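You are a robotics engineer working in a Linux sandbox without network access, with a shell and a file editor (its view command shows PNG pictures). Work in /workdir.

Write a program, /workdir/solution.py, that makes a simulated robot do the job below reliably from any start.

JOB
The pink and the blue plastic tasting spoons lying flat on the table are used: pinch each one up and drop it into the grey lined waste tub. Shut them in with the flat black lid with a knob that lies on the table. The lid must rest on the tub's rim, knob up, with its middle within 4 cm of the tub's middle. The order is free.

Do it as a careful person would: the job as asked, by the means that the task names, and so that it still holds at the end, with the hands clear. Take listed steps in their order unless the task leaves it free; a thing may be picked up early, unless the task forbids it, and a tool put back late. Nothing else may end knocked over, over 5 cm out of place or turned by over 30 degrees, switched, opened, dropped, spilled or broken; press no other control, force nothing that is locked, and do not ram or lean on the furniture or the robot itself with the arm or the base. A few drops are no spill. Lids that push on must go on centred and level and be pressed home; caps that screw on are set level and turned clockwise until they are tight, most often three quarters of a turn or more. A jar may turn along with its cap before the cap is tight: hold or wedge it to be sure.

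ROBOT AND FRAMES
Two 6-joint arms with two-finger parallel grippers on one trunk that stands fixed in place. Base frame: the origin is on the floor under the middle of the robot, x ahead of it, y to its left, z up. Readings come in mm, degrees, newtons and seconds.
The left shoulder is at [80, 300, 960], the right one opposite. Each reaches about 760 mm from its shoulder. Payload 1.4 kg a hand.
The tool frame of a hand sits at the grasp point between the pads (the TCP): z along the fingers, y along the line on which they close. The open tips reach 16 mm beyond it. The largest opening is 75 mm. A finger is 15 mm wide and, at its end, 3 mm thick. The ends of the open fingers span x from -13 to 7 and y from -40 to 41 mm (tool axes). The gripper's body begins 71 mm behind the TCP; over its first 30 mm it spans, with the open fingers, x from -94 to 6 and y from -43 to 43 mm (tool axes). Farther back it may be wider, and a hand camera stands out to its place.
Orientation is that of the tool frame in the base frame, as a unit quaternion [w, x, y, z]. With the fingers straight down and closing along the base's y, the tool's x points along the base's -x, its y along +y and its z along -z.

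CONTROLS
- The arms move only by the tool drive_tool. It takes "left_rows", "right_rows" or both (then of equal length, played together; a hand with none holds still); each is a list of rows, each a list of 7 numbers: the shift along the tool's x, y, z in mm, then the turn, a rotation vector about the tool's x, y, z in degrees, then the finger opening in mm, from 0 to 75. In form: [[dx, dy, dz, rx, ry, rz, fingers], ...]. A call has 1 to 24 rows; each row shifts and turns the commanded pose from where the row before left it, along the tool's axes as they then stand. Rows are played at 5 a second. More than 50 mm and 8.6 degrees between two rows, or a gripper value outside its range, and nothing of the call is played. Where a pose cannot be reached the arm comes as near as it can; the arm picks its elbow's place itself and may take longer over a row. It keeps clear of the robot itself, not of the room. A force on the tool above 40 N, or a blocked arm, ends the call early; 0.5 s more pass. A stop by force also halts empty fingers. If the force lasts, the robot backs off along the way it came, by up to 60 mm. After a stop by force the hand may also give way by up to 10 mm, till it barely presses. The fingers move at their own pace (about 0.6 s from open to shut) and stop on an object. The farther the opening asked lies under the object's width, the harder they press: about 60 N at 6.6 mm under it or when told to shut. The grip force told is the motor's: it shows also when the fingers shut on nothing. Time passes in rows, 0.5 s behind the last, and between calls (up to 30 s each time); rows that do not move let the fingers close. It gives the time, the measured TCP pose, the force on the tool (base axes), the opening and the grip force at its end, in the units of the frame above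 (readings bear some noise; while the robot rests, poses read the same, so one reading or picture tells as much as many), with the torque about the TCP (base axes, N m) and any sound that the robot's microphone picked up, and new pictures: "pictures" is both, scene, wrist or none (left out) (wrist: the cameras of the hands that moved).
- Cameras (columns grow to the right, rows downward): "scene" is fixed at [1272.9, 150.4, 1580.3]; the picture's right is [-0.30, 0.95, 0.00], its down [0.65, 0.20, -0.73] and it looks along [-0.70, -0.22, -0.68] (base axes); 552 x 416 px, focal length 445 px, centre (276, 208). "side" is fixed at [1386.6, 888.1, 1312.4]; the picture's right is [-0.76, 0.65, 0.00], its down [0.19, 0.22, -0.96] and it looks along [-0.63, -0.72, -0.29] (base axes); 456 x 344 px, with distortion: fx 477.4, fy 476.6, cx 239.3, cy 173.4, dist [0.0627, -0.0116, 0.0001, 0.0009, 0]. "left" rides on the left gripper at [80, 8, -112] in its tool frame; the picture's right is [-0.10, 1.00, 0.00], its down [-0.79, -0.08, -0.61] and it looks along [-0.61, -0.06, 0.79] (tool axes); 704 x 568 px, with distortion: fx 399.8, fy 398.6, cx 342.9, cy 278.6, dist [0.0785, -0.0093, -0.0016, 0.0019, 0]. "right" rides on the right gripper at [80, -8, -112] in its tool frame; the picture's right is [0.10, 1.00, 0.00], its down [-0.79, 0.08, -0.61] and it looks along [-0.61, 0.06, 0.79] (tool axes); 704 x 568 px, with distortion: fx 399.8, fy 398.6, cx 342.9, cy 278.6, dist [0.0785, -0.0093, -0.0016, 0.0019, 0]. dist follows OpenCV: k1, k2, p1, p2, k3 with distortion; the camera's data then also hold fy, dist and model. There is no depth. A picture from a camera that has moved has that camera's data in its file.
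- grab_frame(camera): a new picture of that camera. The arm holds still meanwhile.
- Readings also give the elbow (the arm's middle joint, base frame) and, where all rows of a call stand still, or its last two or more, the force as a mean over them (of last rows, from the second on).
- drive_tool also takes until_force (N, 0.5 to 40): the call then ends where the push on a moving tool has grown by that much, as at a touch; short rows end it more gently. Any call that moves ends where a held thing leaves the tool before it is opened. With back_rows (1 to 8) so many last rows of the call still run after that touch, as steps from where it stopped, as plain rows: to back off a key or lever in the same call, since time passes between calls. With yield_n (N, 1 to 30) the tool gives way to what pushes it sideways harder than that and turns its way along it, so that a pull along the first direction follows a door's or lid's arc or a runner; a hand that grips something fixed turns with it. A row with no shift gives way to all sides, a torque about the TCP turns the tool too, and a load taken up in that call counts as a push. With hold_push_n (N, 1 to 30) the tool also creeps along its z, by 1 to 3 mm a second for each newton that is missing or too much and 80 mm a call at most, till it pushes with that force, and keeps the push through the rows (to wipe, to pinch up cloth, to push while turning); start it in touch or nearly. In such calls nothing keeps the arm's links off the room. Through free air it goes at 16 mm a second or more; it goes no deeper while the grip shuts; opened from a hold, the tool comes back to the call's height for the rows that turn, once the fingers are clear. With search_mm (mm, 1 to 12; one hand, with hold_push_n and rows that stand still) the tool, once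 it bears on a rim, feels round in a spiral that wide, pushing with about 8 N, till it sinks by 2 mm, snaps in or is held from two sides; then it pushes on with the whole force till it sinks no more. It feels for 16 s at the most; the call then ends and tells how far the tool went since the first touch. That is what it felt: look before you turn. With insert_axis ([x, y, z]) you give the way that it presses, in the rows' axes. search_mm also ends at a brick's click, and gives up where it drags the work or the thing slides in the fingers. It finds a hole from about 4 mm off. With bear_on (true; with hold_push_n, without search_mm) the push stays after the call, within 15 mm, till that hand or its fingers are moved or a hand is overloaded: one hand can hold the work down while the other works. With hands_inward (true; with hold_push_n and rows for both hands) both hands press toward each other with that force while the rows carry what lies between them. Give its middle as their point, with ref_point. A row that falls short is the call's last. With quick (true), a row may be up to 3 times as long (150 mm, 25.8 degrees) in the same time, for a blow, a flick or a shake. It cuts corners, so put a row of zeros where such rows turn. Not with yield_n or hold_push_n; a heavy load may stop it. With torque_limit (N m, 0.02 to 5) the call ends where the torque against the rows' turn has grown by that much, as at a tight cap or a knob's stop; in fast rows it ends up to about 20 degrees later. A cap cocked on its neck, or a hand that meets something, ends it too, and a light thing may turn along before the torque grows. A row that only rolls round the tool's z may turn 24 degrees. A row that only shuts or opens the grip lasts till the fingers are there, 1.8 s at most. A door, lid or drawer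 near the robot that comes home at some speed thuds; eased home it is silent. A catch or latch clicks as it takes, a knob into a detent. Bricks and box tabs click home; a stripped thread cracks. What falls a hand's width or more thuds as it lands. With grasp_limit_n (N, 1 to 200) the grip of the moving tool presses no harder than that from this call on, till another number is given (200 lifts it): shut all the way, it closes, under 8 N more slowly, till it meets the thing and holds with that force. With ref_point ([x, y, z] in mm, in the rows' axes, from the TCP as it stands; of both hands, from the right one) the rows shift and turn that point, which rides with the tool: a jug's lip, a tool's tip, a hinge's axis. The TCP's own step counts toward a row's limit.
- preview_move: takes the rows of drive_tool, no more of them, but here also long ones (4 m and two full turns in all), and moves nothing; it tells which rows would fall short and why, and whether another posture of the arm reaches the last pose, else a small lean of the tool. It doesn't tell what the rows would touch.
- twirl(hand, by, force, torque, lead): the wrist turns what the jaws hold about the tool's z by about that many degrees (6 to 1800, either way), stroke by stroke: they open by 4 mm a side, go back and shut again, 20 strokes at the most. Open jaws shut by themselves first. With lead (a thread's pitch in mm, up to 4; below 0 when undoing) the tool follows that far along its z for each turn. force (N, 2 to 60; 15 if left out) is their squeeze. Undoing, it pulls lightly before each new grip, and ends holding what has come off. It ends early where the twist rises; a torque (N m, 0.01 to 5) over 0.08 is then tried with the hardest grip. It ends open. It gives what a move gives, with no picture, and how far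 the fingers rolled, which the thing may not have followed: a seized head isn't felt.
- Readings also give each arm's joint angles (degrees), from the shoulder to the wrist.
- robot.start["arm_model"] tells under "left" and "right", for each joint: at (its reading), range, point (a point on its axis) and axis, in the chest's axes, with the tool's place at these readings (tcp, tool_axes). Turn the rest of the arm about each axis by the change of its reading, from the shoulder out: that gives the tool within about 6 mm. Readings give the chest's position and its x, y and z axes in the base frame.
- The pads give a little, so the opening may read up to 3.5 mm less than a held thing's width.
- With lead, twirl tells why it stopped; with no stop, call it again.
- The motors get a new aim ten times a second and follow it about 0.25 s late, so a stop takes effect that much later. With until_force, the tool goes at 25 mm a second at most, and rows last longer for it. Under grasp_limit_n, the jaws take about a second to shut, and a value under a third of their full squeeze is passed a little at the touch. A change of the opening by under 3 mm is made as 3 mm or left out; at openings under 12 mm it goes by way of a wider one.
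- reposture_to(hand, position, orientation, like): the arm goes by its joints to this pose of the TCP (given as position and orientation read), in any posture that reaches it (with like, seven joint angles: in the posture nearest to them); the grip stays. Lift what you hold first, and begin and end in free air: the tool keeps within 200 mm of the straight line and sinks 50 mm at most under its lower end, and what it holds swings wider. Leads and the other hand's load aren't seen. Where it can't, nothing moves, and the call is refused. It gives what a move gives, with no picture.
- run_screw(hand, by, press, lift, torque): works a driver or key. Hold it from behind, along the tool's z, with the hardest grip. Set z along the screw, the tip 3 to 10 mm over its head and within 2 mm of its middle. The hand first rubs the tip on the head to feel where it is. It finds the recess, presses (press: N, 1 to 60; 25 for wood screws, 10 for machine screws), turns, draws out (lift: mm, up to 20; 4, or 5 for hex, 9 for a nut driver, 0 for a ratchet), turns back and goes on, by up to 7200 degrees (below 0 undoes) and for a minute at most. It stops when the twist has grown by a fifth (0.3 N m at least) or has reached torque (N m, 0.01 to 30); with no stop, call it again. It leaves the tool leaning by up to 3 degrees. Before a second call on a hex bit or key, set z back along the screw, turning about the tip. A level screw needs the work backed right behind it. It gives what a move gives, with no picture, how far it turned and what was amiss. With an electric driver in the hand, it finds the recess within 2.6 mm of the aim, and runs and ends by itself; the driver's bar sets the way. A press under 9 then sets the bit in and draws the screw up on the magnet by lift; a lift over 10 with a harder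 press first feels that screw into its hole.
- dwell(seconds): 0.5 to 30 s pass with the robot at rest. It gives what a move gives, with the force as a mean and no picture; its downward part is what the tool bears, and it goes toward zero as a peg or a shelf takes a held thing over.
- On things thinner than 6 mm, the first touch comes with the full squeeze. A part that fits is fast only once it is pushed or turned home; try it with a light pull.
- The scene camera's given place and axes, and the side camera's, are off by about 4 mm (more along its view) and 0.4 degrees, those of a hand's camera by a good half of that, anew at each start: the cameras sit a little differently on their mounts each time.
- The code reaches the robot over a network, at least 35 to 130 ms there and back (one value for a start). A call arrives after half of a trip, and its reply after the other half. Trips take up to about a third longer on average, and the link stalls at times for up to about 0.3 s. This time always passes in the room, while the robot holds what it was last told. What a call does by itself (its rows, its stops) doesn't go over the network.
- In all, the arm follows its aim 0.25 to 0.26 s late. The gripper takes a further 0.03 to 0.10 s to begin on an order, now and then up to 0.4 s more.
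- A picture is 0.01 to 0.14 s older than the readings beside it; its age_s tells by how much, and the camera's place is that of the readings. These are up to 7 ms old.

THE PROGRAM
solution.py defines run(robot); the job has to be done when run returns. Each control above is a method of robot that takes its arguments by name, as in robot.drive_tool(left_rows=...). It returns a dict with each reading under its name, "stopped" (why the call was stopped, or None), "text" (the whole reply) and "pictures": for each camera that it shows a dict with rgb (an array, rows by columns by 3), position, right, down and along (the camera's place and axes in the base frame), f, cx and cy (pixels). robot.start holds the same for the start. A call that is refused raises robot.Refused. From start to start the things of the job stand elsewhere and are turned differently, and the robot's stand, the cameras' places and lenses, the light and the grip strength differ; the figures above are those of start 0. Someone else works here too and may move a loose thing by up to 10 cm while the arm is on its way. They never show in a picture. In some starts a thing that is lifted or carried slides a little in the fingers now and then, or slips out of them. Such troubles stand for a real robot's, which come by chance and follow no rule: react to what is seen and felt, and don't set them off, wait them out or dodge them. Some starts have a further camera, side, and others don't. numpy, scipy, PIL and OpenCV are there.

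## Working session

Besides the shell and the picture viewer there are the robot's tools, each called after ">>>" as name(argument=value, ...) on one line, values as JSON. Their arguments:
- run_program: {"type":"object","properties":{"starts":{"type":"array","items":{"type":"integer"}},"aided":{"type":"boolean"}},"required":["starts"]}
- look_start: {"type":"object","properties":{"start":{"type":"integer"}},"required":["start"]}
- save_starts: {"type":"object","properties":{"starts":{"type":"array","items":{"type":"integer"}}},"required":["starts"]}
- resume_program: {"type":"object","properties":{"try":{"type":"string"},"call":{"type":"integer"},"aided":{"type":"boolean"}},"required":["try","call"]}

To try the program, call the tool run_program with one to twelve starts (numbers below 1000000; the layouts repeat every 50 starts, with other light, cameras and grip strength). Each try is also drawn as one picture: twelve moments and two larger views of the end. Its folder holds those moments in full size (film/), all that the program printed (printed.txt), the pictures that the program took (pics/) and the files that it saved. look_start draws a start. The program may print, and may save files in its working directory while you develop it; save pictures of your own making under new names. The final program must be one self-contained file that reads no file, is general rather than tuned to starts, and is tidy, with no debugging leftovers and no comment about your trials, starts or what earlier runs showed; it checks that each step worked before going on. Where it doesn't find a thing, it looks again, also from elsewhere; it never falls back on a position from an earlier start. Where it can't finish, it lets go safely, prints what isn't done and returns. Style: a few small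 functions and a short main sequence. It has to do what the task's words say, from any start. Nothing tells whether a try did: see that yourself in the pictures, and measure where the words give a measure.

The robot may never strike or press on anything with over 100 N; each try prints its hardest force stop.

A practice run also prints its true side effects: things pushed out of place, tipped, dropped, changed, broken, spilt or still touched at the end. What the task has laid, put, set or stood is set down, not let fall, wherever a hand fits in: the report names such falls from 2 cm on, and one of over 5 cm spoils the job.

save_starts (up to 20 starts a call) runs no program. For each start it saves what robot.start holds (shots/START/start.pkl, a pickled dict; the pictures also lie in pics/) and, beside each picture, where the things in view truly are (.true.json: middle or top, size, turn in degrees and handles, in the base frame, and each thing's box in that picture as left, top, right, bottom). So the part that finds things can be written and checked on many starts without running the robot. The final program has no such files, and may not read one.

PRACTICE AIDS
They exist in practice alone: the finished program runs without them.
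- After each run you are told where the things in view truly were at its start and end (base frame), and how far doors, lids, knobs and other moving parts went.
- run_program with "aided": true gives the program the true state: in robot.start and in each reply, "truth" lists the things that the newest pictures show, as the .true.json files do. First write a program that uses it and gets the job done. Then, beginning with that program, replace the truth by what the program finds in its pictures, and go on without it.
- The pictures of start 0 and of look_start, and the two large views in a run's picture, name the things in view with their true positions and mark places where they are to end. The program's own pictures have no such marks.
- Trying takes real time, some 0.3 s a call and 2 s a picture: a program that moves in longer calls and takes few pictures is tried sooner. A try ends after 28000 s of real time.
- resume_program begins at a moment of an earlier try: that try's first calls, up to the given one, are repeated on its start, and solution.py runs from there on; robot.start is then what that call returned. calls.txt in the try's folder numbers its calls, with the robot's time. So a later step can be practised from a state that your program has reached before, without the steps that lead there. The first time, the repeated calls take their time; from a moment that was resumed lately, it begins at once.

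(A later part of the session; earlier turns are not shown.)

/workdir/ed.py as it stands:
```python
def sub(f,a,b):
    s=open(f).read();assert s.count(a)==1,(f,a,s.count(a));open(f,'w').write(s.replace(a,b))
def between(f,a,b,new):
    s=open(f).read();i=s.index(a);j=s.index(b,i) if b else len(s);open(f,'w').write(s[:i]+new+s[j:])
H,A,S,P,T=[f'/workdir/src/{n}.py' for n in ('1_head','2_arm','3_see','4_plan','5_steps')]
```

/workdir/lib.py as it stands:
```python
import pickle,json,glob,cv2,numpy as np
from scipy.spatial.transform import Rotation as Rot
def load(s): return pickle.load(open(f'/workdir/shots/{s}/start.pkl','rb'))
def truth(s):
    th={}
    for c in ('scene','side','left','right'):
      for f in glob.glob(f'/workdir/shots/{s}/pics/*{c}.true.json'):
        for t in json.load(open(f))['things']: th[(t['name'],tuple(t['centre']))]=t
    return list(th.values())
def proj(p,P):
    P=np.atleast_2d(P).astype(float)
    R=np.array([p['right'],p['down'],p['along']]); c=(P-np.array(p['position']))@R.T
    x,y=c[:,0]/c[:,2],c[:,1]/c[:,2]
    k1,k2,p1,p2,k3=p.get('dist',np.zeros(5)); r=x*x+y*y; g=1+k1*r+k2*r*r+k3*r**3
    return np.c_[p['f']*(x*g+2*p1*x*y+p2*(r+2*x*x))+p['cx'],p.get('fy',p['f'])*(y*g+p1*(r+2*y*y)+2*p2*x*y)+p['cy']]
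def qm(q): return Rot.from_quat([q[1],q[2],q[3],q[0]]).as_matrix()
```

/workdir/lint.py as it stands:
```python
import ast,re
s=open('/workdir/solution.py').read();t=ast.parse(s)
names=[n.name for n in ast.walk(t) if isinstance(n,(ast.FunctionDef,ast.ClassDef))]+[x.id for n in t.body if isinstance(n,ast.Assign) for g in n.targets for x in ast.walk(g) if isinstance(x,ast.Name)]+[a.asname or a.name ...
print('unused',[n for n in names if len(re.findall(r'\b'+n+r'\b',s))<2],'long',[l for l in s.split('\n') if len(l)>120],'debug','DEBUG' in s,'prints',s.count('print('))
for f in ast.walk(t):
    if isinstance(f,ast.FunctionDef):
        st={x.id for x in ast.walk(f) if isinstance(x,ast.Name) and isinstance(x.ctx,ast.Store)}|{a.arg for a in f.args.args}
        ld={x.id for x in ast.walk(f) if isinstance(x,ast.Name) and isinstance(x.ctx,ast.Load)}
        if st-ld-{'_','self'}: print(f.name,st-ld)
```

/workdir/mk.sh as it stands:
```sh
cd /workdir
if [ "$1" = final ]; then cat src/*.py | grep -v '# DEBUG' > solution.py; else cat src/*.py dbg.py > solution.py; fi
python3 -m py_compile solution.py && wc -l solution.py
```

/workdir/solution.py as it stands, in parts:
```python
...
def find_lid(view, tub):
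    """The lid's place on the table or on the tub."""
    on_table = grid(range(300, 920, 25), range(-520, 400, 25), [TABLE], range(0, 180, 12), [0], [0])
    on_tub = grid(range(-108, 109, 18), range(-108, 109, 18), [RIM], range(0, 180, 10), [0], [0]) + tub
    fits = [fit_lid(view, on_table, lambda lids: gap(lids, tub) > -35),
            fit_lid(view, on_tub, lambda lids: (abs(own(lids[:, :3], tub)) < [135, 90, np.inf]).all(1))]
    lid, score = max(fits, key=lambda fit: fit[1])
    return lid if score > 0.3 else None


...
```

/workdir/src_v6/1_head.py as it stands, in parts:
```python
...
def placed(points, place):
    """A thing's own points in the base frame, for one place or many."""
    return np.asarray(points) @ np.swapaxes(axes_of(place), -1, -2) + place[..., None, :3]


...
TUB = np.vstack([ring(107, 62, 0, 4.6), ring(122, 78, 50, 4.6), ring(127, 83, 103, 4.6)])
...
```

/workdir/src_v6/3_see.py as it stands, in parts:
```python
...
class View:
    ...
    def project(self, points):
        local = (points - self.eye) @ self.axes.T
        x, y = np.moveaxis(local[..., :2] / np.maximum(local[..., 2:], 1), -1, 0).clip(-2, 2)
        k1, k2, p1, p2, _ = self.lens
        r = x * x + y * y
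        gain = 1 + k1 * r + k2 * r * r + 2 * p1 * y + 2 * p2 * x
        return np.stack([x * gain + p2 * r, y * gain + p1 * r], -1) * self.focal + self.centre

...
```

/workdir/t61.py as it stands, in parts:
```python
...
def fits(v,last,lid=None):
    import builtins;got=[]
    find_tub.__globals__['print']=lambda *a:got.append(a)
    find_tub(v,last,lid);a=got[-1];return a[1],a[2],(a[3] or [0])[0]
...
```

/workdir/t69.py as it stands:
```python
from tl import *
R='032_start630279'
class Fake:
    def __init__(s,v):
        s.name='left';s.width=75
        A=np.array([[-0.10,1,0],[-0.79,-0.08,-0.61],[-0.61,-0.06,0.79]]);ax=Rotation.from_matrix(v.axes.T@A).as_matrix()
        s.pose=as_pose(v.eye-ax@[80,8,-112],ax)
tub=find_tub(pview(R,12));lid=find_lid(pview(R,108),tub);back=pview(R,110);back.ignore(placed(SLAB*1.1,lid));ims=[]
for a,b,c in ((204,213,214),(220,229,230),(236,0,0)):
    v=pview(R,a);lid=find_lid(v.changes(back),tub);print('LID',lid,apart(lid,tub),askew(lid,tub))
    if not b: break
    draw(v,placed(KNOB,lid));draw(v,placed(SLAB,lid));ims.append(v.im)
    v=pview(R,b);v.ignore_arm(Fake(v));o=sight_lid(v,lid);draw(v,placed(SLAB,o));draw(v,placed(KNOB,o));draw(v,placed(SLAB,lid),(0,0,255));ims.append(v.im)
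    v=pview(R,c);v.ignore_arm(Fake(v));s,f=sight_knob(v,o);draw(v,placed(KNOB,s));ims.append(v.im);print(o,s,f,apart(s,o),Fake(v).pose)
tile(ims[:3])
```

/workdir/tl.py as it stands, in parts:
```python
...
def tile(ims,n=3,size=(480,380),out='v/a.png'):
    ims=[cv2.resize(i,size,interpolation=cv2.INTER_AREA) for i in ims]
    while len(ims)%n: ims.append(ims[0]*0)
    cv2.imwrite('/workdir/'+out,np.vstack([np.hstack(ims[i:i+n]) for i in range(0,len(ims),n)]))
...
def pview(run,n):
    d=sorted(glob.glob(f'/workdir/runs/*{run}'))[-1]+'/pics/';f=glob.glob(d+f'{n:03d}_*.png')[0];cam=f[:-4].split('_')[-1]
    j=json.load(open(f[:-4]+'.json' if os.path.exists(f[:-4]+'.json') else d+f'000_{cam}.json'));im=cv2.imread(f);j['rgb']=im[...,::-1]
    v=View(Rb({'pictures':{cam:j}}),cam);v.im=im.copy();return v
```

```bash
cd /workdir; cp -r src src_v6_bak; python3 - <<'E'
from ed import *
sub(S,'''    """The lid's place on the table or on the tub."""''','''    """The lid's place on the table or on the tub. One on the tub also looks much like one on the table behind it."""''')
sub(S,'''    lid, score = max(fits, key=lambda fit: fit[1])
    return lid if score > 0.3 else None''','''    lid, score = fits[0] if fits[0][1] > fits[1][1] + 0.12 else fits[1]
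    return lid if score > 0.3 else None''')
E
sh mk.sh; python3 t69.py 2>&1 | grep LID; sh mk.sh final; python3 lint.py; cp solution.py final_v4.py; diff final_v3.py final_v4.py
```

```text
1027 solution.py
LID [478.4 -20.  859.  139.8   0.    0. ] 13.069839719265909 4.187921940441697
LID [478.1 -20.1 859.  139.6   0.    0. ] 13.385950429743058 3.9690283408243374
LID [478.2 -20.3 859.  139.4   0.    0. ] 13.407007670571279 3.750287728727386
971 solution.py
unused ['run'] long [] debug False prints 3
482c482
<     """The lid's place on the table or on the tub."""
---
>     """The lid's place on the table or on the tub. One on the tub also looks much like one on the table behind it."""
487c487
<     lid, score = max(fits, key=lambda fit: fit[1])
---
>     lid, score = fits[0] if fits[0][1] > fits[1][1] + 0.12 else fits[1]
```

>>> run_program(starts=[440992,641172,163127,957789,662399,66313,292534,867664,318603,683231,455986,93935], aided=false)

```text
start 440992: the program ran to its end; ended at 262 s after 155 calls; force stops 0; side effects: none; picture: runs/033_start440992/film.png
truly, at the start (base frame, mm): tasting spoon middle [369.0, 192.0, 752.0], turned 162.0 degrees; lined waste tub middle [426.0, 16.0, 810.0], turned 45.0 degrees; tasting spoon middle [547.0, 233.0, 752.0], turned 123.0 degrees; chocolate hopper lid middle [617.0, -175.0, 774.0], turned -167.0 degrees; blue striped paper cup middle [293.0, 421.0, 786.0], turned 105.0 degrees; pink striped paper cup middle [223.0, 491.0, 786.0], turned 55.0 degrees; tasting spoon middle [362.0, 567.0, 752.0], turned -40.0 degrees; paper cup middle [152.0, 562.0, 786.0], turned 5.0 degrees; small white ice cream cup middle [718.0, 484.0, 804.0], turned -100.0 degrees; green striped paper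 cup middle [230.0, 640.0, 786.0], turned -155.0 degrees
truly, at the end (base frame, mm): tasting spoon middle [385.0, 24.0, 756.0], turned 73.0 degrees; lined waste tub middle [426.0, 16.0, 810.0], turned 45.0 degrees; tasting spoon middle [463.0, -19.0, 756.0], turned -139.0 degrees; chocolate hopper lid middle [424.0, 14.0, 884.0], turned 134.0 degrees; pink striped paper cup middle [223.0, 491.0, 786.0], turned 55.0 degrees; green striped paper cup middle [230.0, 640.0, 786.0], turned -155.0 degrees; tasting spoon middle [362.0, 567.0, 752.0], turned -40.0 degrees; blue striped paper cup middle [293.0, 421.0, 786.0], turned 105.0 degrees; paper cup middle [152.0, 562.0, 786.0], turned 5.0 degrees; paper cup middle [85.0, 636.0, 786.0], turned -45.0 degrees; serving tray middle [322.0, 817.0, 758.0], turned -43.0 degrees; small white ice cream cup middle [718.0, 484.0, 804.0], turned -100.0 degrees
Done: both spoons are in the tub and the lid is on it.

start 641172: the program ran to its end; ended at 217 s after 130 calls; force stops 0; side effects: none; picture: runs/033_start641172/film.png
truly, at the start (base frame, mm): tasting spoon middle [254.0, 77.0, 752.0], turned -118.0 degrees; lined waste tub middle [524.0, 77.0, 810.0], turned 45.0 degrees; tasting spoon middle [401.0, 291.0, 752.0], turned -53.0 degrees; chocolate hopper lid middle [628.0, -148.0, 774.0], turned 125.0 degrees; blue striped paper cup middle [293.0, 350.0, 786.0], turned 105.0 degrees; pink striped paper cup middle [223.0, 421.0, 786.0], turned 55.0 degrees; tasting spoon middle [362.0, 496.0, 752.0], turned -40.0 degrees; paper cup middle [152.0, 491.0, 786.0], turned 5.0 degrees; green striped paper cup middle [230.0, 569.0, 786.0], turned -155.0 degrees; small white ice cream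 cup middle [718.0, 414.0, 804.0], turned -100.0 degrees; paper cup middle [85.0, 566.0, 786.0], turned -45.0 degrees; paper cup middle [163.0, 643.0, 786.0], turned 155.0 degrees
truly, at the end (base frame, mm): lined waste tub middle [524.0, 77.0, 810.0], turned 45.0 degrees; tasting spoon middle [498.0, 82.0, 756.0], turned 94.0 degrees; chocolate hopper lid middle [531.0, 83.0, 884.0], turned 134.0 degrees; green striped paper cup middle [230.0, 569.0, 786.0], turned -155.0 degrees; tasting spoon middle [362.0, 496.0, 752.0], turned -40.0 degrees; paper cup middle [163.0, 643.0, 786.0], turned 155.0 degrees; pink striped paper cup middle [223.0, 421.0, 786.0], turned 55.0 degrees; paper cup middle [152.0, 491.0, 786.0], turned 5.0 degrees; serving tray middle [322.0, 746.0, 758.0], turned -43.0 degrees; blue striped paper cup middle [293.0, 350.0, 786.0], turned 105.0 degrees; paper cup middle [85.0, 566.0, 786.0], turned -45.0 degrees; sponge middle [445.0, 912.0, 766.0]
Done: both spoons are in the tub and the lid is on it.

start 163127: the program ran to its end; ended at 220 s after 133 calls; force stops 0; side effects: none; picture: runs/033_start163127/film.png
truly, at the start (base frame, mm): tasting spoon middle [246.0, 70.0, 752.0], turned -63.0 degrees; lined waste tub middle [553.0, 65.0, 810.0], turned 45.0 degrees; tasting spoon middle [385.0, 181.0, 752.0], turned 140.0 degrees; chocolate hopper lid middle [683.0, -247.0, 774.0], turned 112.0 degrees; blue striped paper cup middle [258.0, 385.0, 786.0], turned 105.0 degrees; tasting spoon middle [327.0, 532.0, 752.0], turned -40.0 degrees; pink striped paper cup middle [187.0, 456.0, 786.0], turned 55.0 degrees; small white ice cream cup middle [682.0, 449.0, 804.0], turned -100.0 degrees;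 paper cup middle [117.0, 527.0, 786.0], turned 5.0 degrees
truly, at the end (base frame, mm): tasting spoon middle [552.0, 29.0, 756.0], turned 24.0 degrees; lined waste tub middle [553.0, 65.0, 810.0], turned 45.0 degrees; tasting spoon middle [544.0, 14.0, 759.0], turned 52.0 degrees; chocolate hopper lid middle [549.0, 63.0, 884.0], turned 137.0 degrees; tasting spoon middle [327.0, 532.0, 752.0], turned -40.0 degrees; pink striped paper cup middle [187.0, 456.0, 786.0], turned 55.0 degrees; blue striped paper cup middle [258.0, 385.0, 786.0], turned 105.0 degrees; paper cup middle [117.0, 527.0, 786.0], turned 5.0 degrees; small white ice cream cup middle [682.0, 449.0, 804.0], turned -100.0 degrees
truly, parts that move: kitchen scale tare button slides from 0 (shut) to 2 (open) mm: -0 at the start, -0 to -0 on the way, -0 at the end
Trouble: the blue spoon is not where it was seen
Done: both spoons are in the tub and the lid is on it.

start 957789: the program ran to its end; ended at 397 s after 235 calls; force stops 0; side effects: none; picture: runs/033_start957789/film.png
truly, at the start (base frame, mm): tasting spoon middle [336.0, 140.0, 752.0], turned 61.0 degrees; lined waste tub middle [489.0, 12.0, 810.0], turned 45.0 degrees; tasting spoon middle [621.0, 195.0, 752.0], turned -123.0 degrees; chocolate hopper lid middle [713.0, -247.0, 774.0], turned -51.0 degrees; blue striped paper cup middle [364.0, 350.0, 786.0], turned 105.0 degrees; pink striped paper cup middle [293.0, 421.0, 786.0], turned 55.0 degrees; tasting spoon middle [433.0, 496.0, 752.0], turned -40.0 degrees; small white ice cream cup middle [788.0, 414.0, 804.0], turned -100.0 degrees
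truly, at the end (base frame, mm): tasting spoon middle [505.0, -16.0, 756.0], turned 19.0 degrees; lined waste tub middle [489.0, 12.0, 810.0], turned 45.0 degrees; tasting spoon middle [453.0, 23.0, 756.0], turned -105.0 degrees; chocolate hopper lid middle [482.0, 14.0, 884.0], turned -43.0 degrees; pink striped paper cup middle [293.0, 421.0, 786.0], turned 55.0 degrees; blue striped paper cup middle [364.0, 350.0, 786.0], turned 105.0 degrees
Trouble: the pink spoon is not where it was seen
Done: both spoons are in the tub and the lid is on it.

start 662399: the program ran to its end; ended at 199 s after 121 calls; force stops 0; side effects: none; picture: runs/033_start662399/film.png
truly, at the start (base frame, mm): tasting spoon middle [305.0, 2.0, 752.0], turned -11.0 degrees; lined waste tub middle [610.0, 48.0, 810.0], turned 45.0 degrees; tasting spoon middle [403.0, 298.0, 752.0], turned 14.0 degrees; chocolate hopper lid middle [672.0, -264.0, 774.0], turned 46.0 degrees; blue striped paper cup middle [293.0, 350.0, 786.0], turned 105.0 degrees; tasting spoon middle [362.0, 496.0, 752.0], turned -40.0 degrees; pink striped paper cup middle [223.0, 421.0, 786.0], turned 55.0 degrees; paper cup middle [152.0, 491.0, 786.0], turned 5.0 degrees; green striped paper cup middle [230.0, 569.0, 786.0], turned -155.0 degrees; small white ice cream cup middle [718.0, 414.0, 804.0], turned -100.0 degrees; paper cup middle [85.0, 566.0, 786.0], turned -45.0 degrees; paper cup middle [163.0, 643.0, 786.0], turned 155.0 degrees
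truly, at the end (base frame, mm): tasting spoon middle [592.0, 11.0, 756.0], turned -2.0 degrees; lined waste tub middle [610.0, 48.0, 810.0], turned 45.0 degrees; tasting spoon middle [569.0, 24.0, 759.0], turned 9.0 degrees; chocolate hopper lid middle [608.0, 42.0, 884.0], turned 135.0 degrees; green striped paper cup middle [230.0, 569.0, 786.0], turned -155.0 degrees; tasting spoon middle [362.0, 496.0, 752.0], turned -40.0 degrees; paper cup middle [163.0, 643.0, 786.0], turned 155.0 degrees; pink striped paper cup middle [223.0, 421.0, 786.0], turned 55.0 degrees; paper cup middle [152.0, 491.0, 786.0], turned 5.0 degrees; serving tray middle [322.0, 746.0, 758.0], turned -43.0 degrees; blue striped paper cup middle [293.0, 350.0, 786.0], turned 105.0 degrees; sponge middle [445.0, 912.0, 766.0]
truly, parts that move: kitchen scale tare button slides from 0 (shut) to 2 (open) mm: -0 at the start, -0 to -0 on the way, -0 at the end
Done: both spoons are in the tub and the lid is on it.

start 66313: the program ran to its end; ended at 313 s after 197 calls; force stops 0; side effects: none; picture: runs/033_start66313/film.png
truly, at the start (base frame, mm): tasting spoon middle [277.0, 64.0, 752.0], turned -95.0 degrees; lined waste tub middle [552.0, -20.0, 810.0], turned 45.0 degrees; tasting spoon middle [354.0, 261.0, 752.0], turned -160.0 degrees; chocolate hopper lid middle [756.0, -264.0, 774.0], turned -14.0 degrees; blue striped paper cup middle [329.0, 385.0, 786.0], turned 105.0 degrees; pink striped paper cup middle [258.0, 456.0, 786.0], turned 55.0 degrees; tasting spoon middle [397.0, 532.0, 752.0], turned -40.0 degrees; green striped paper cup middle [265.0, 605.0, 786.0], turned -155.0 degrees; small white ice cream cup middle [753.0,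 449.0, 804.0], turned -100.0 degrees; paper cup middle [120.0, 601.0, 786.0], turned -45.0 degrees; paper cup middle [198.0, 679.0, 786.0], turned 155.0 degrees
truly, at the end (base frame, mm): tasting spoon middle [483.0, -68.0, 756.0], turned -73.0 degrees; lined waste tub middle [553.0, -20.0, 810.0], turned 45.0 degrees; tasting spoon middle [580.0, -34.0, 756.0], turned -172.0 degrees; chocolate hopper lid middle [549.0, -27.0, 884.0], turned -48.0 degrees; green striped paper cup middle [265.0, 605.0, 786.0], turned -155.0 degrees; pink striped paper cup middle [258.0, 456.0, 786.0], turned 55.0 degrees; paper cup middle [187.0, 527.0, 786.0], turned 5.0 degrees; tasting spoon middle [397.0, 532.0, 752.0], turned -40.0 degrees; paper cup middle [198.0, 679.0, 786.0], turned 155.0 degrees; blue striped paper cup middle [329.0, 385.0, 786.0], turned 105.0 degrees; paper cup middle [120.0, 601.0, 786.0], turned -45.0 degrees; serving tray middle [357.0, 781.0, 758.0], turned -43.0 degrees
truly, parts that move: kitchen scale tare button slides from 0 (shut) to 2 (open) mm: -0 at the start, -0 to -0 on the way, -0 at the end
Done: both spoons are in the tub and the lid is on it.

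start 292534: the program ran to its end; ended at 460 s after 276 calls; force stops 0; side effects: none; picture: runs/033_start292534/film.png
truly, at the start (base frame, mm): tasting spoon middle [516.0, 229.0, 752.0], turned -14.0 degrees; lined waste tub middle [543.0, 41.0, 810.0], turned 0.0 degrees; tasting spoon middle [783.0, 312.0, 752.0], turned -131.0 degrees; chocolate hopper lid middle [597.0, -306.0, 774.0], turned -171.0 degrees; sundae bowl middle [540.0, -570.0, 773.0], turned -90.0 degrees; blue striped paper cup middle [755.0, 440.0, 786.0], turned 60.0 degrees; pink striped paper cup middle [755.0, 540.0, 786.0], turned 10.0 degrees; sundae bowl middle [540.0, -705.0, 773.0], turned -90.0 degrees
truly, at the end (base frame, mm): tasting spoon middle [521.0, 29.0, 756.0], turned -51.0 degrees; lined waste tub middle [543.0, 41.0, 810.0], turned 0.0 degrees; tasting spoon middle [530.0, 43.0, 765.0], turned -179.0 degrees; chocolate hopper lid middle [547.0, 53.0, 884.0], turned -90.0 degrees; sundae bowl middle [540.0, -570.0, 773.0], turned -90.0 degrees; sundae bowl middle [540.0, -705.0, 773.0], turned -90.0 degrees
truly, parts that move: kitchen scale tare button slides from 0 (shut) to 2 (open) mm: -0 at the start, -0 to -0 on the way, -0 at the end
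Trouble: the lid is not in the right hand
Done: both spoons are in the tub and the lid is on it.

start 867664: the program ran to its end; ended at 552 s after 368 calls; force stops 0; side effects: none; picture: runs/033_start867664/film.png
truly, at the start (base frame, mm): tasting spoon middle [413.0, 102.0, 752.0], turned 112.0 degrees; lined waste tub middle [530.0, -22.0, 810.0], turned 45.0 degrees; tasting spoon middle [357.0, 219.0, 752.0], turned 38.0 degrees; chocolate hopper lid middle [767.0, -235.0, 774.0], turned -100.0 degrees; blue striped paper cup middle [329.0, 385.0, 786.0], turned 105.0 degrees; pink striped paper cup middle [258.0, 456.0, 786.0], turned 55.0 degrees; tasting spoon middle [397.0, 532.0, 752.0], turned -40.0 degrees; paper cup middle [187.0, 527.0, 786.0], turned 5.0 degrees; green striped paper cup middle [265.0, 605.0, 786.0], turned -155.0 degrees; small white ice cream cup middle [753.0, 449.0, 804.0], turned -100.0 degrees; paper cup middle [120.0, 601.0, 786.0], turned -45.0 degrees; paper cup middle [198.0, 679.0, 786.0], turned 155.0 degrees
truly, at the end (base frame, mm): tasting spoon middle [512.0, -31.0, 756.0], turned 124.0 degrees; lined waste tub middle [530.0, -22.0, 810.0], turned 45.0 degrees; tasting spoon middle [534.0, -31.0, 759.0], turned -35.0 degrees; chocolate hopper lid middle [529.0, -33.0, 883.0], turned -46.0 degrees; green striped paper cup middle [265.0, 605.0, 786.0], turned -155.0 degrees; pink striped paper cup middle [258.0, 456.0, 786.0], turned 55.0 degrees; paper cup middle [187.0, 527.0, 786.0], turned 5.0 degrees; tasting spoon middle [397.0, 532.0, 752.0], turned -40.0 degrees; blue striped paper cup middle [329.0, 385.0, 786.0], turned 105.0 degrees; paper cup middle [198.0, 679.0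, 786.0], turned 155.0 degrees; paper cup middle [120.0, 601.0, 786.0], turned -45.0 degrees; serving tray middle [357.0, 781.0, 758.0], turned -43.0 degrees
truly, parts that move: kitchen scale tare button slides from 0 (shut) to 2 (open) mm: -0 at the start, -0 to -0 on the way, -0 at the end
Done: both spoons are in the tub and the lid is on it.

start 318603: the program ran to its end; ended at 232 s after 144 calls; force stops 0; side effects: none; picture: runs/033_start318603/film.png
truly, at the start (base frame, mm): tasting spoon middle [529.0, 289.0, 752.0], turned -49.0 degrees; lined waste tub middle [442.0, 60.0, 810.0], turned 0.0 degrees; tasting spoon middle [698.0, 179.0, 752.0], turned 175.0 degrees; chocolate hopper lid middle [459.0, -266.0, 774.0], turned -27.0 degrees; sundae bowl middle [440.0, -570.0, 773.0], turned -90.0 degrees; blue striped paper cup middle [655.0, 440.0, 786.0], turned 60.0 degrees; data lead plug middle [728.0, -265.0, 753.0], turned -165.0 degrees; pink striped paper cup middle [655.0, 540.0, 786.0], turned 10.0 degrees; data lead plug middle [756.0, -452.0, 753.0], turned -140.0 degrees; sundae bowl middle [440.0, -705.0, 773.0], turned -90.0 degrees; kitchen scale middle [700.0, -590.0, 759.0], turned -90.0 degrees; paper cup middle [655.0, 640.0, 786.0], turned -40.0 degrees
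truly, at the end (base frame, mm): tasting spoon middle [409.0, 83.0, 756.0], turned 49.0 degrees; lined waste tub middle [442.0, 60.0, 810.0], turned 0.0 degrees; tasting spoon middle [423.0, 75.0, 759.0], turned 110.0 degrees; chocolate hopper lid middle [436.0, 72.0, 884.0], turned -92.0 degrees; sundae bowl middle [440.0, -570.0, 773.0], turned -90.0 degrees; sundae bowl middle [440.0, -705.0, 773.0], turned -90.0 degrees; blue striped paper cup middle [655.0, 440.0, 786.0], turned 60.0 degrees; measuring jug middle [470.0, -910.0, 822.0], turned -70.0 degrees; dial middle [630.0, -770.0, 798.0], turned to 0.0 degrees (shut 0.0, open 355.0); kitchen timer middle [630.0, -770.0, 767.0], turned -90.0 degrees; kitchen scale middle [700.0, -590.0, 759.0], turned -90.0 degrees
truly, parts that move: dial turns from 0 (shut) to 355 (open) degrees: 0 at the start, 0 to 0 on the way, 0 at the end; kitchen scale tare button slides from 0 (shut) to 2 (open) mm: -0 at the start, -0 to -0 on the way, -0 at the end
Done: both spoons are in the tub and the lid is on it.

start 683231: the program ran to its end; ended at 239 s after 153 calls; force stops 0; side effects: none; picture: runs/033_start683231/film.png
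truly, at the start (base frame, mm): tasting spoon middle [506.0, 226.0, 752.0], turned -170.0 degrees; lined waste tub middle [430.0, 36.0, 810.0], turned 0.0 degrees; tasting spoon middle [692.0, 206.0, 752.0], turned 137.0 degrees; chocolate hopper lid middle [476.0, -211.0, 774.0], turned -5.0 degrees; blue striped paper cup middle [605.0, 390.0, 786.0], turned 60.0 degrees; pink striped paper cup middle [605.0, 490.0, 786.0], turned 10.0 degrees; data lead plug middle [678.0, -315.0, 753.0], turned -165.0 degrees; sundae bowl middle [390.0, -620.0, 773.0], turned -90.0 degrees; paper cup middle [605.0, 590.0, 786.0], turned -40.0 degrees; data lead plug middle [706.0, -502.0, 753.0], turned -140.0 degrees; tasting spoon middle [757.0, 445.0, 752.0], turned -85.0 degrees; green striped paper cup middle [715.0, 590.0, 786.0], turned 160.0 degrees; kitchen scale middle [650.0, -640.0, 759.0], turned -90.0 degrees
truly, at the end (base frame, mm): tasting spoon middle [423.0, 49.0, 765.0], turned 170.0 degrees; lined waste tub middle [430.0, 36.0, 810.0], turned 0.0 degrees; tasting spoon middle [377.0, 53.0, 762.0], turned -117.0 degrees; chocolate hopper lid middle [436.0, 48.0, 884.0], turned -93.0 degrees; sundae bowl middle [390.0, -620.0, 773.0], turned -90.0 degrees; sundae bowl middle [390.0, -755.0, 773.0], turned -90.0 degrees; paper cup middle [605.0, 590.0, 786.0], turned -40.0 degrees; pink striped paper cup middle [605.0, 490.0, 786.0], turned 10.0 degrees; kitchen scale tare button middle [564.0, -695.0, 769.0], slid to -0.0 (shut 0.0, open 2.0); paper cup middle [610.0, 690.0, 786.0], turned -90.0 degrees; blue striped paper cup middle [605.0, 390.0, 786.0], turned 60.0 degrees; kitchen scale middle [650.0, -640.0, 759.0], turned -90.0 degrees; dial middle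 [580.0, -820.0, 798.0], turned to 0.0 degrees (shut 0.0, open 355.0); kitchen timer middle [580.0, -820.0, 767.0], turned -90.0 degrees; green striped paper cup middle [715.0, 590.0, 786.0], turned 160.0 degrees
truly, parts that move: kitchen scale tare button slides from 0 (shut) to 2 (open) mm: -0 at the start, -0 to -0 on the way, -0 at the end; dial turns from 0 (shut) to 355 (open) degrees: 0 at the start, 0 to 0 on the way, 0 at the end
Done: both spoons are in the tub and the lid is on it.

start 455986: the program ran to its end; ended at 317 s after 190 calls; force stops 0; side effects: none; picture: runs/033_start455986/film.png
truly, at the start (base frame, mm): tasting spoon middle [481.0, 158.0, 752.0], turned -132.0 degrees; lined waste tub middle [494.0, -46.0, 810.0], turned 45.0 degrees; tasting spoon middle [603.0, 276.0, 752.0], turned -42.0 degrees; chocolate hopper lid middle [767.0, -298.0, 774.0], turned 23.0 degrees; blue striped paper cup middle [364.0, 350.0, 786.0], turned 105.0 degrees; pink striped paper cup middle [293.0, 421.0, 786.0], turned 55.0 degrees; tasting spoon middle [433.0, 496.0, 752.0], turned -40.0 degrees; green striped paper cup middle [301.0, 569.0, 786.0], turned -155.0 degrees; paper cup middle [156.0, 566.0, 786.0], turned -45.0 degrees; paper cup middle [233.0, 643.0, 786.0], turned 155.0 degrees; small white ice cream cup middle [788.0, 414.0, 804.0], turned -100.0 degrees
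truly, at the end (base frame, mm): lined waste tub middle [494.0, -46.0, 810.0], turned 45.0 degrees; chocolate hopper lid middle [503.0, -44.0, 884.0], turned -38.0 degrees; green striped paper cup middle [301.0, 569.0, 786.0], turned -155.0 degrees; paper cup middle [223.0, 491.0, 786.0], turned 5.0 degrees; paper cup middle [233.0, 643.0, 786.0], turned 155.0 degrees; pink striped paper cup middle [293.0, 421.0, 786.0], turned 55.0 degrees; paper cup middle [156.0, 566.0, 786.0], turned -45.0 degrees; tasting spoon middle [433.0, 496.0, 752.0], turned -40.0 degrees; blue striped paper cup middle [364.0, 350.0, 786.0], turned 105.0 degrees; serving tray middle [392.0, 746.0, 758.0], turned -43.0 degrees
Done: both spoons are in the tub and the lid is on it.

start 93935: the program ran to its end; ended at 205 s after 126 calls; force stops 0; side effects: none; picture: runs/033_start93935/film.png
truly, at the start (base frame, mm): tasting spoon middle [257.0, 159.0, 752.0], turned 91.0 degrees; lined waste tub middle [481.0, -17.0, 810.0], turned 45.0 degrees; tasting spoon middle [491.0, 182.0, 752.0], turned 37.0 degrees; chocolate hopper lid middle [646.0, -191.0, 774.0], turned -67.0 degrees; blue striped paper cup middle [329.0, 385.0, 786.0], turned 105.0 degrees; pink striped paper cup middle [258.0, 456.0, 786.0], turned 55.0 degrees; tasting spoon middle [397.0, 532.0, 752.0], turned -40.0 degrees; paper cup middle [187.0, 527.0, 786.0], turned 5.0 degrees
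truly, at the end (base frame, mm): tasting spoon middle [450.0, 18.0, 759.0], turned 55.0 degrees; lined waste tub middle [481.0, -17.0, 810.0], turned 45.0 degrees; tasting spoon middle [520.0, -30.0, 756.0], turned 29.0 degrees; chocolate hopper lid middle [479.0, -21.0, 884.0], turned -43.0 degrees; pink striped paper cup middle [258.0, 456.0, 786.0], turned 55.0 degrees; paper cup middle [187.0, 527.0, 786.0], turned 5.0 degrees; tasting spoon middle [397.0, 532.0, 752.0], turned -40.0 degrees; blue striped paper cup middle [329.0, 385.0, 786.0], turned 105.0 degrees
Done: both spoons are in the tub and the lid is on it.
```

```bash
cd /workdir; cat t68.py; for s in 641172 455986 292534 867664 957789 163127 66313; do echo "== $s"; ls runs/033_start$s/pics | grep png | sed 's/.png//' | tr '\n' ' '; echo; done; head -5 runs/033_start292534/calls.txt | cut -c1-250
```

```text
from tl import *
def crop(run,n,tub):
    v=pview(f'032_start{run}',n);p=v.project(placed(TUB,np.array([*tub,750,45,0,0.])));c=(p.max(0)+p.min(0))/2;r=int(np.ptp(p,axis=0).max()*.55)
    im=cv2.getRectSubPix(v.im,(2*r,2*r),tuple(map(float,c)));im=cv2.resize(im,(300,300),interpolation=cv2.INTER_CUBIC);cv2.putText(im,f'{run}:{n}',(4,18),0,.6,(0,255,255),2);return im
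tile([crop(630279,n,[483,-2]) for n in (57,106,204,236)]+[crop(706023,n,[473,10]) for n in (60,106,108)]+[crop(194888,n,[561,-6]) for n in (59,101)]+[crop(342978,n,[578,111]) for n in (53,94,190)],4,(300,300))
== 641172
000_left 000_right 000_scene 000_side 011_scene 012_scene 013_scene 014_scene 018_right 020_right 049_scene 056_scene 057_scene 058_side 061_left 063_left 066_scene 067_scene 068_scene 073_left 076_left 099_scene 105_scene 106_scene 107_scene 108_scene 109_scene 113_scene 114_right 116_scene 117_right 118_right 132_scene 153_scene 154_scene 
== 455986
000_left 000_right 000_scene 000_side 012_scene 013_scene 014_scene 015_scene 019_left 021_left 053_scene 059_scene 060_scene 061_side 064_left 066_left 069_scene 070_scene 071_scene 075_left 077_left 103_scene 109_scene 110_scene 111_side 113_left 116_left 118_left 120_left 124_right 127_scene 128_scene 129_scene 130_scene 134_scene 135_right 137_scene 138_right 173_scene 174_scene 175_scene 179_scene 180_right 182_scene 183_right 184_right 204_scene 220_scene 221_scene 
== 292534
000_left 000_right 000_scene 000_side 011_scene 012_scene 013_scene 014_scene 018_left 021_left 047_scene 053_scene 054_scene 055_scene 056_scene 057_scene 065_left 067_left 118_scene 119_scene 120_scene 126_left 128_left 178_scene 179_scene 180_scene 183_left 185_left 209_scene 214_scene 215_scene 216_scene 217_scene 218_scene 219_scene 222_scene 223_right 225_scene 226_right 251_scene 252_scene 255_scene 256_right 258_scene 259_right 260_right 275_scene 276_scene 279_scene 280_right 282_scene 283_right 284_right 294_scene 310_scene 311_scene 
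== 867664
000_left 000_right 000_scene 000_side 014_scene 015_scene 016_scene 017_side 020_left 022_left 025_scene 030_left 033_left 057_scene 065_scene 066_scene 067_scene 068_scene 069_scene 074_left 077_left 099_scene 105_scene 106_scene 107_scene 108_scene 109_scene 110_scene 115_scene 116_right 118_scene 119_right 162_scene 163_scene 164_scene 171_scene 172_right 174_scene 175_right 218_scene 219_scene 220_scene 223_scene 224_right 227_scene 228_right 268_scene 269_scene 270_scene 273_scene 274_right 276_scene 277_right 315_scene 316_scene 317_scene 321_scene 322_right 324_scene 325_right 364_scene 365_scene 368_scene 369_right 371_scene 372_right 373_right 394_scene 407_scene 408_scene 
== 957789
000_left 000_right 000_scene 000_side 012_scene 013_scene 014_scene 015_scene 022_left 024_left 033_scene 034_scene 035_scene 040_right 043_right 072_scene 078_scene 079_scene 080_scene 081_scene 082_scene 086_left 088_left 128_scene 129_scene 130_scene 137_left 139_left 162_scene 169_scene 170_scene 171_scene 172_scene 173_scene 174_scene 177_scene 178_right 182_scene 183_right 219_scene 220_scene 225_scene 226_right 229_scene 230_right 231_right 250_scene 266_scene 267_scene 
== 163127
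000_left 000_right 000_scene 000_side 012_scene 013_scene 014_scene 015_scene 020_left 023_left 047_scene 053_scene 054_scene 055_scene 056_scene 057_scene 062_left 070_scene 071_scene 072_scene 076_left 078_left 102_scene 109_scene 110_scene 111_scene 112_scene 113_scene 119_scene 120_right 122_scene 123_right 124_right 140_scene 157_scene 158_scene 
== 66313
000_left 000_right 000_scene 000_side 012_scene 013_scene 014_scene 015_scene 021_left 024_left 049_scene 056_scene 057_scene 058_scene 059_scene 060_scene 065_left 069_left 092_scene 099_scene 100_scene 101_scene 102_scene 103_scene 104_scene 108_scene 109_right 112_scene 113_right 139_scene 140_scene 141_scene 145_scene 146_right 148_scene 149_right 150_right 166_scene 182_scene 183_scene 186_scene 187_right 190_scene 191_right 192_right 204_scene 223_scene 224_scene 
1 1.3 s drive_tool
2 3.5 s drive_tool
3 4.8 s drive_tool
4 7.8 s drive_tool
5 9.1 s drive_tool
```

View /workdir/runs/033_start867664/film.png

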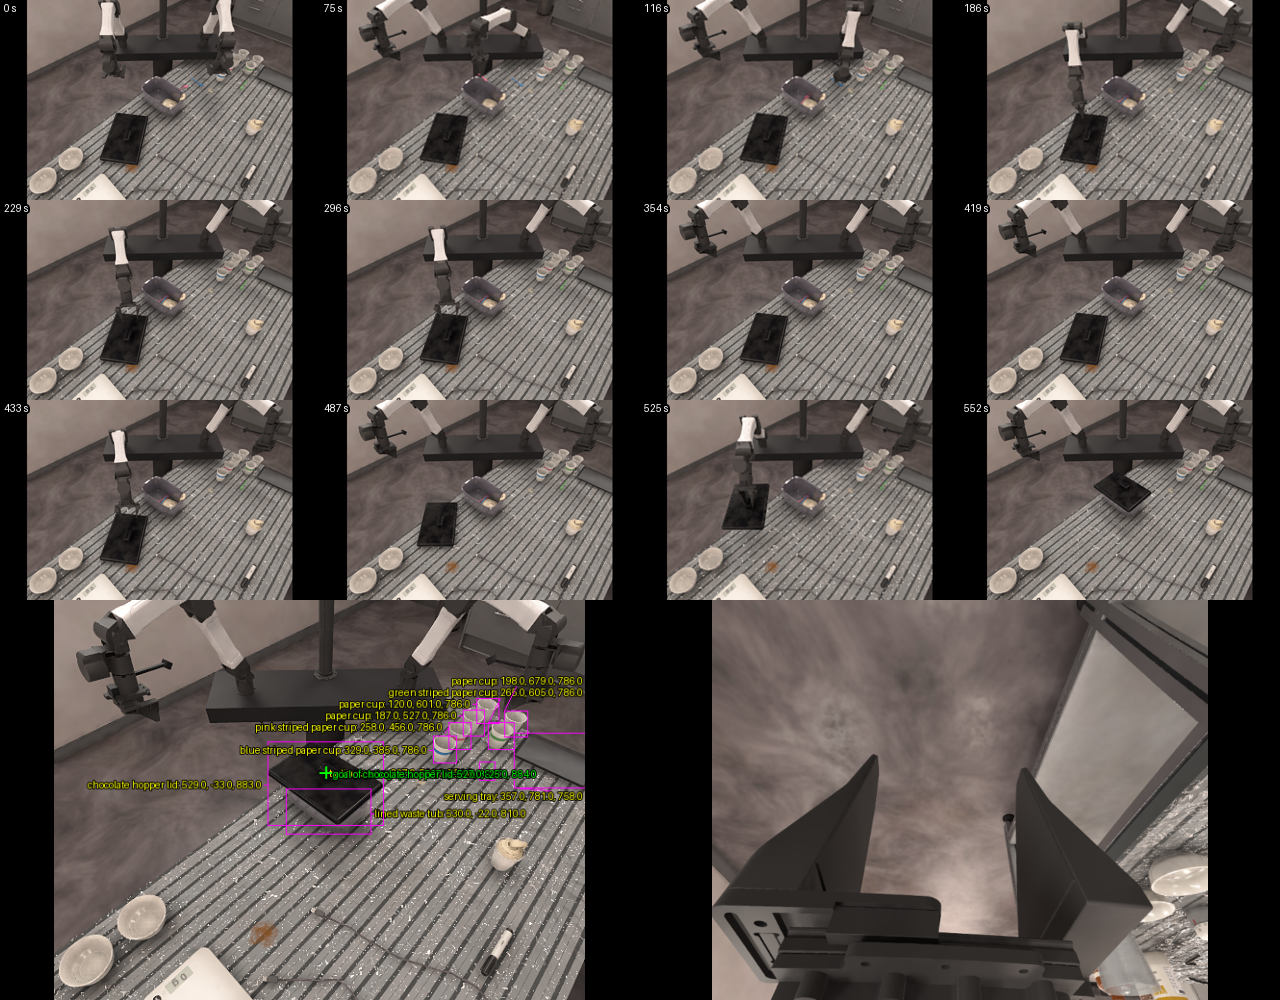

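View /workdir/runs/033_start292534/film.png

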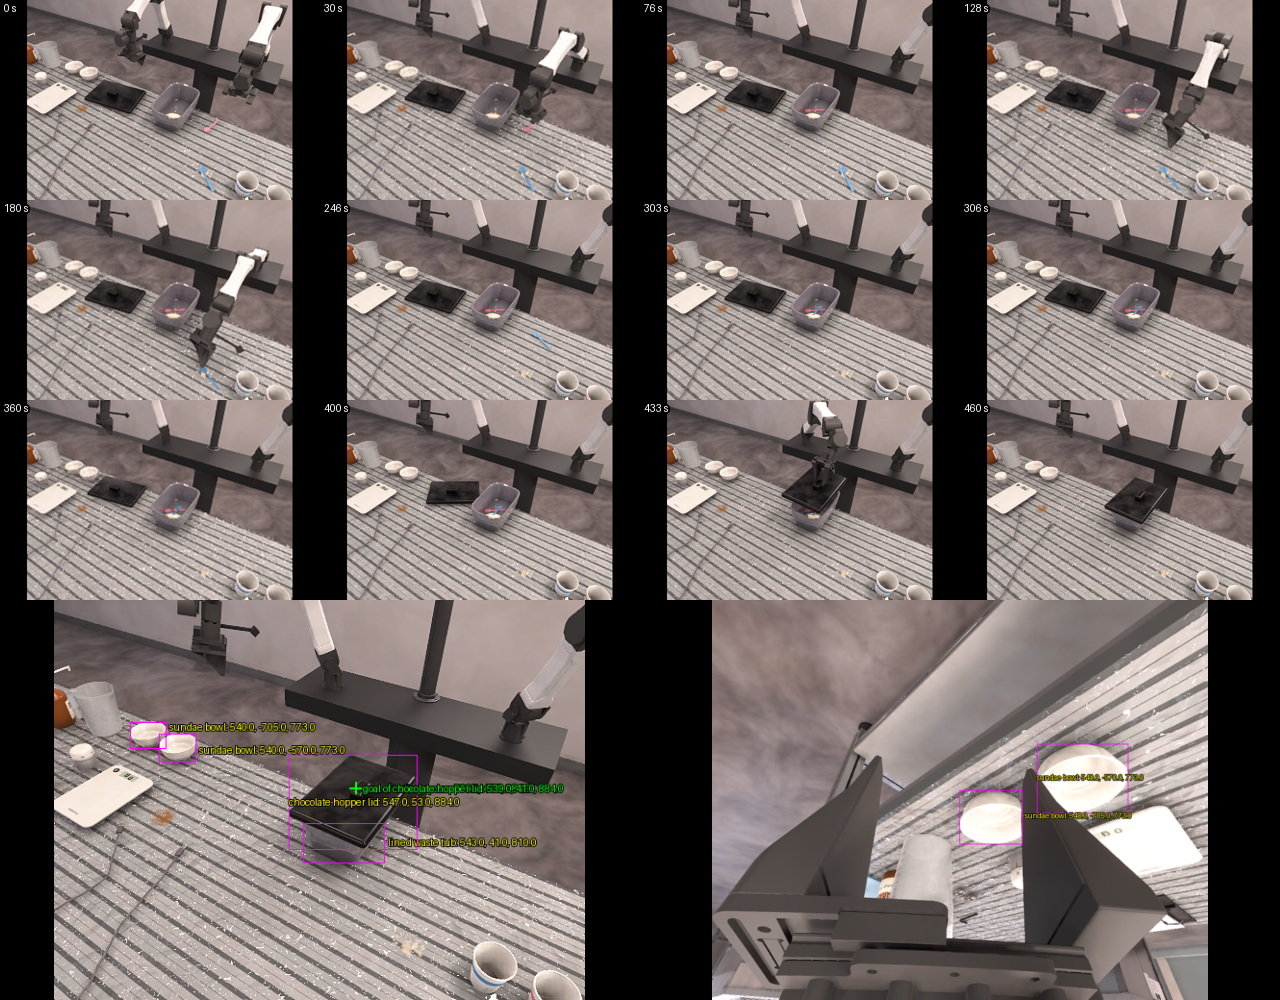

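```bash
cd /workdir; cat > t71.py <<'E'
from tl import *
def crop(run,n,tub):
    v=pview(f'033_start{run}',n);p=v.project(placed(TUB,np.array([*tub,750,45,0,0.])));c=(p.max(0)+p.min(0))/2;r=int(np.ptp(p,axis=0).max()*.55)
    im=cv2.getRectSubPix(v.im,(2*r,2*r),tuple(map(float,c)));im=cv2.resize(im,(300,300),interpolation=cv2.INTER_CUBIC);cv2.putText(im,f'{run}:{n}',(4,18),0,.6,(0,255,255),2);return im
tile([crop(641172,n,[524,77]) for n in (57,63,106,109)]+[crop(455986,n,[494,-46]) for n in (60,66,110,124)],4,(300,300))
E
python3 t71.py; sh mk.sh; cat dbg.py; cat ctx.sh
```

```text
1027 solution.py


# ---- development wrapper
import pickle, traceback
np.set_printoptions(precision=1, suppress=True, linewidth=200)
_run = run
class _Rec:
    def __init__(s, robot):
        s.r, s.start, s.Refused, s.log = robot, robot.start, robot.Refused, [('start', {}, robot.start)]
        s.f = open('trace.txt', 'w'); s.seen = set()
    def __getattr__(s, n):
        def f(**k):
            r = getattr(s.r, n)(**k); s.log.append((n, k, r))
            line = f"{len(s.log)-1} {n} {k.get('camera','')}"
            for h in ('left', 'right'):
                if h + '_rows' in k and n == 'drive_tool':
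                    a = Arm(s, h); a.reply = r
                    ex = [l for l in r['text'].split('\n') if not l.startswith(('left_', 'right_', 'chest', 'time', 'stops so far', 'left joints', 'right joints'))]
                    line = f"{len(s.log)-1} t={r['time']:.0f} {h[0]} n={len(k[h+'_rows'])} {a.pose} w={a.width} g={r[h+'_grasp_force']:.0f} F={r[h+'_ft_force']} {ex or ''}"
            if k.get('camera') == 'scene' and r.get('truth'):
                for t in r['truth']:
                    key = (t['name'], *t['centre'], t.get('yaw'), t.get('tilt'))
                    if key not in s.seen and any(w in t['name'] for w in ('spoon', 'lid', 'tub')):
                        s.seen.add(key); line += f" TRUE {t['name'][-5:]} {t['centre']} {t.get('yaw')} {t.get('tilt')};"
            s.f.write(line + '\n'); s.f.flush()
            return r
        return f
def run(robot):
    global print
    rec = _Rec(robot)
    import builtins
    def print(*a):
        builtins.print('  #', *a, file=rec.f)
        if isinstance(a[0], str) and a[0][:1].isupper(): builtins.print(*a)
    try: _run(rec)
    except Exception: print('EXC', traceback.format_exc()[-600:])
    builtins.print('calls', len(rec.log))
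    pickle.dump(rec.log, open('log.pkl', 'wb')); rec.f.close()
# usage: ctx.sh run pattern nth before after
n=$(grep -n "$2" runs/$1/trace.txt | sed -n "$3p" | cut -d: -f1); sed -n "$((n-$4)),$((n+$5))p" runs/$1/trace.txt | tr -s ' ' | cut -c1-${6:-150}
```

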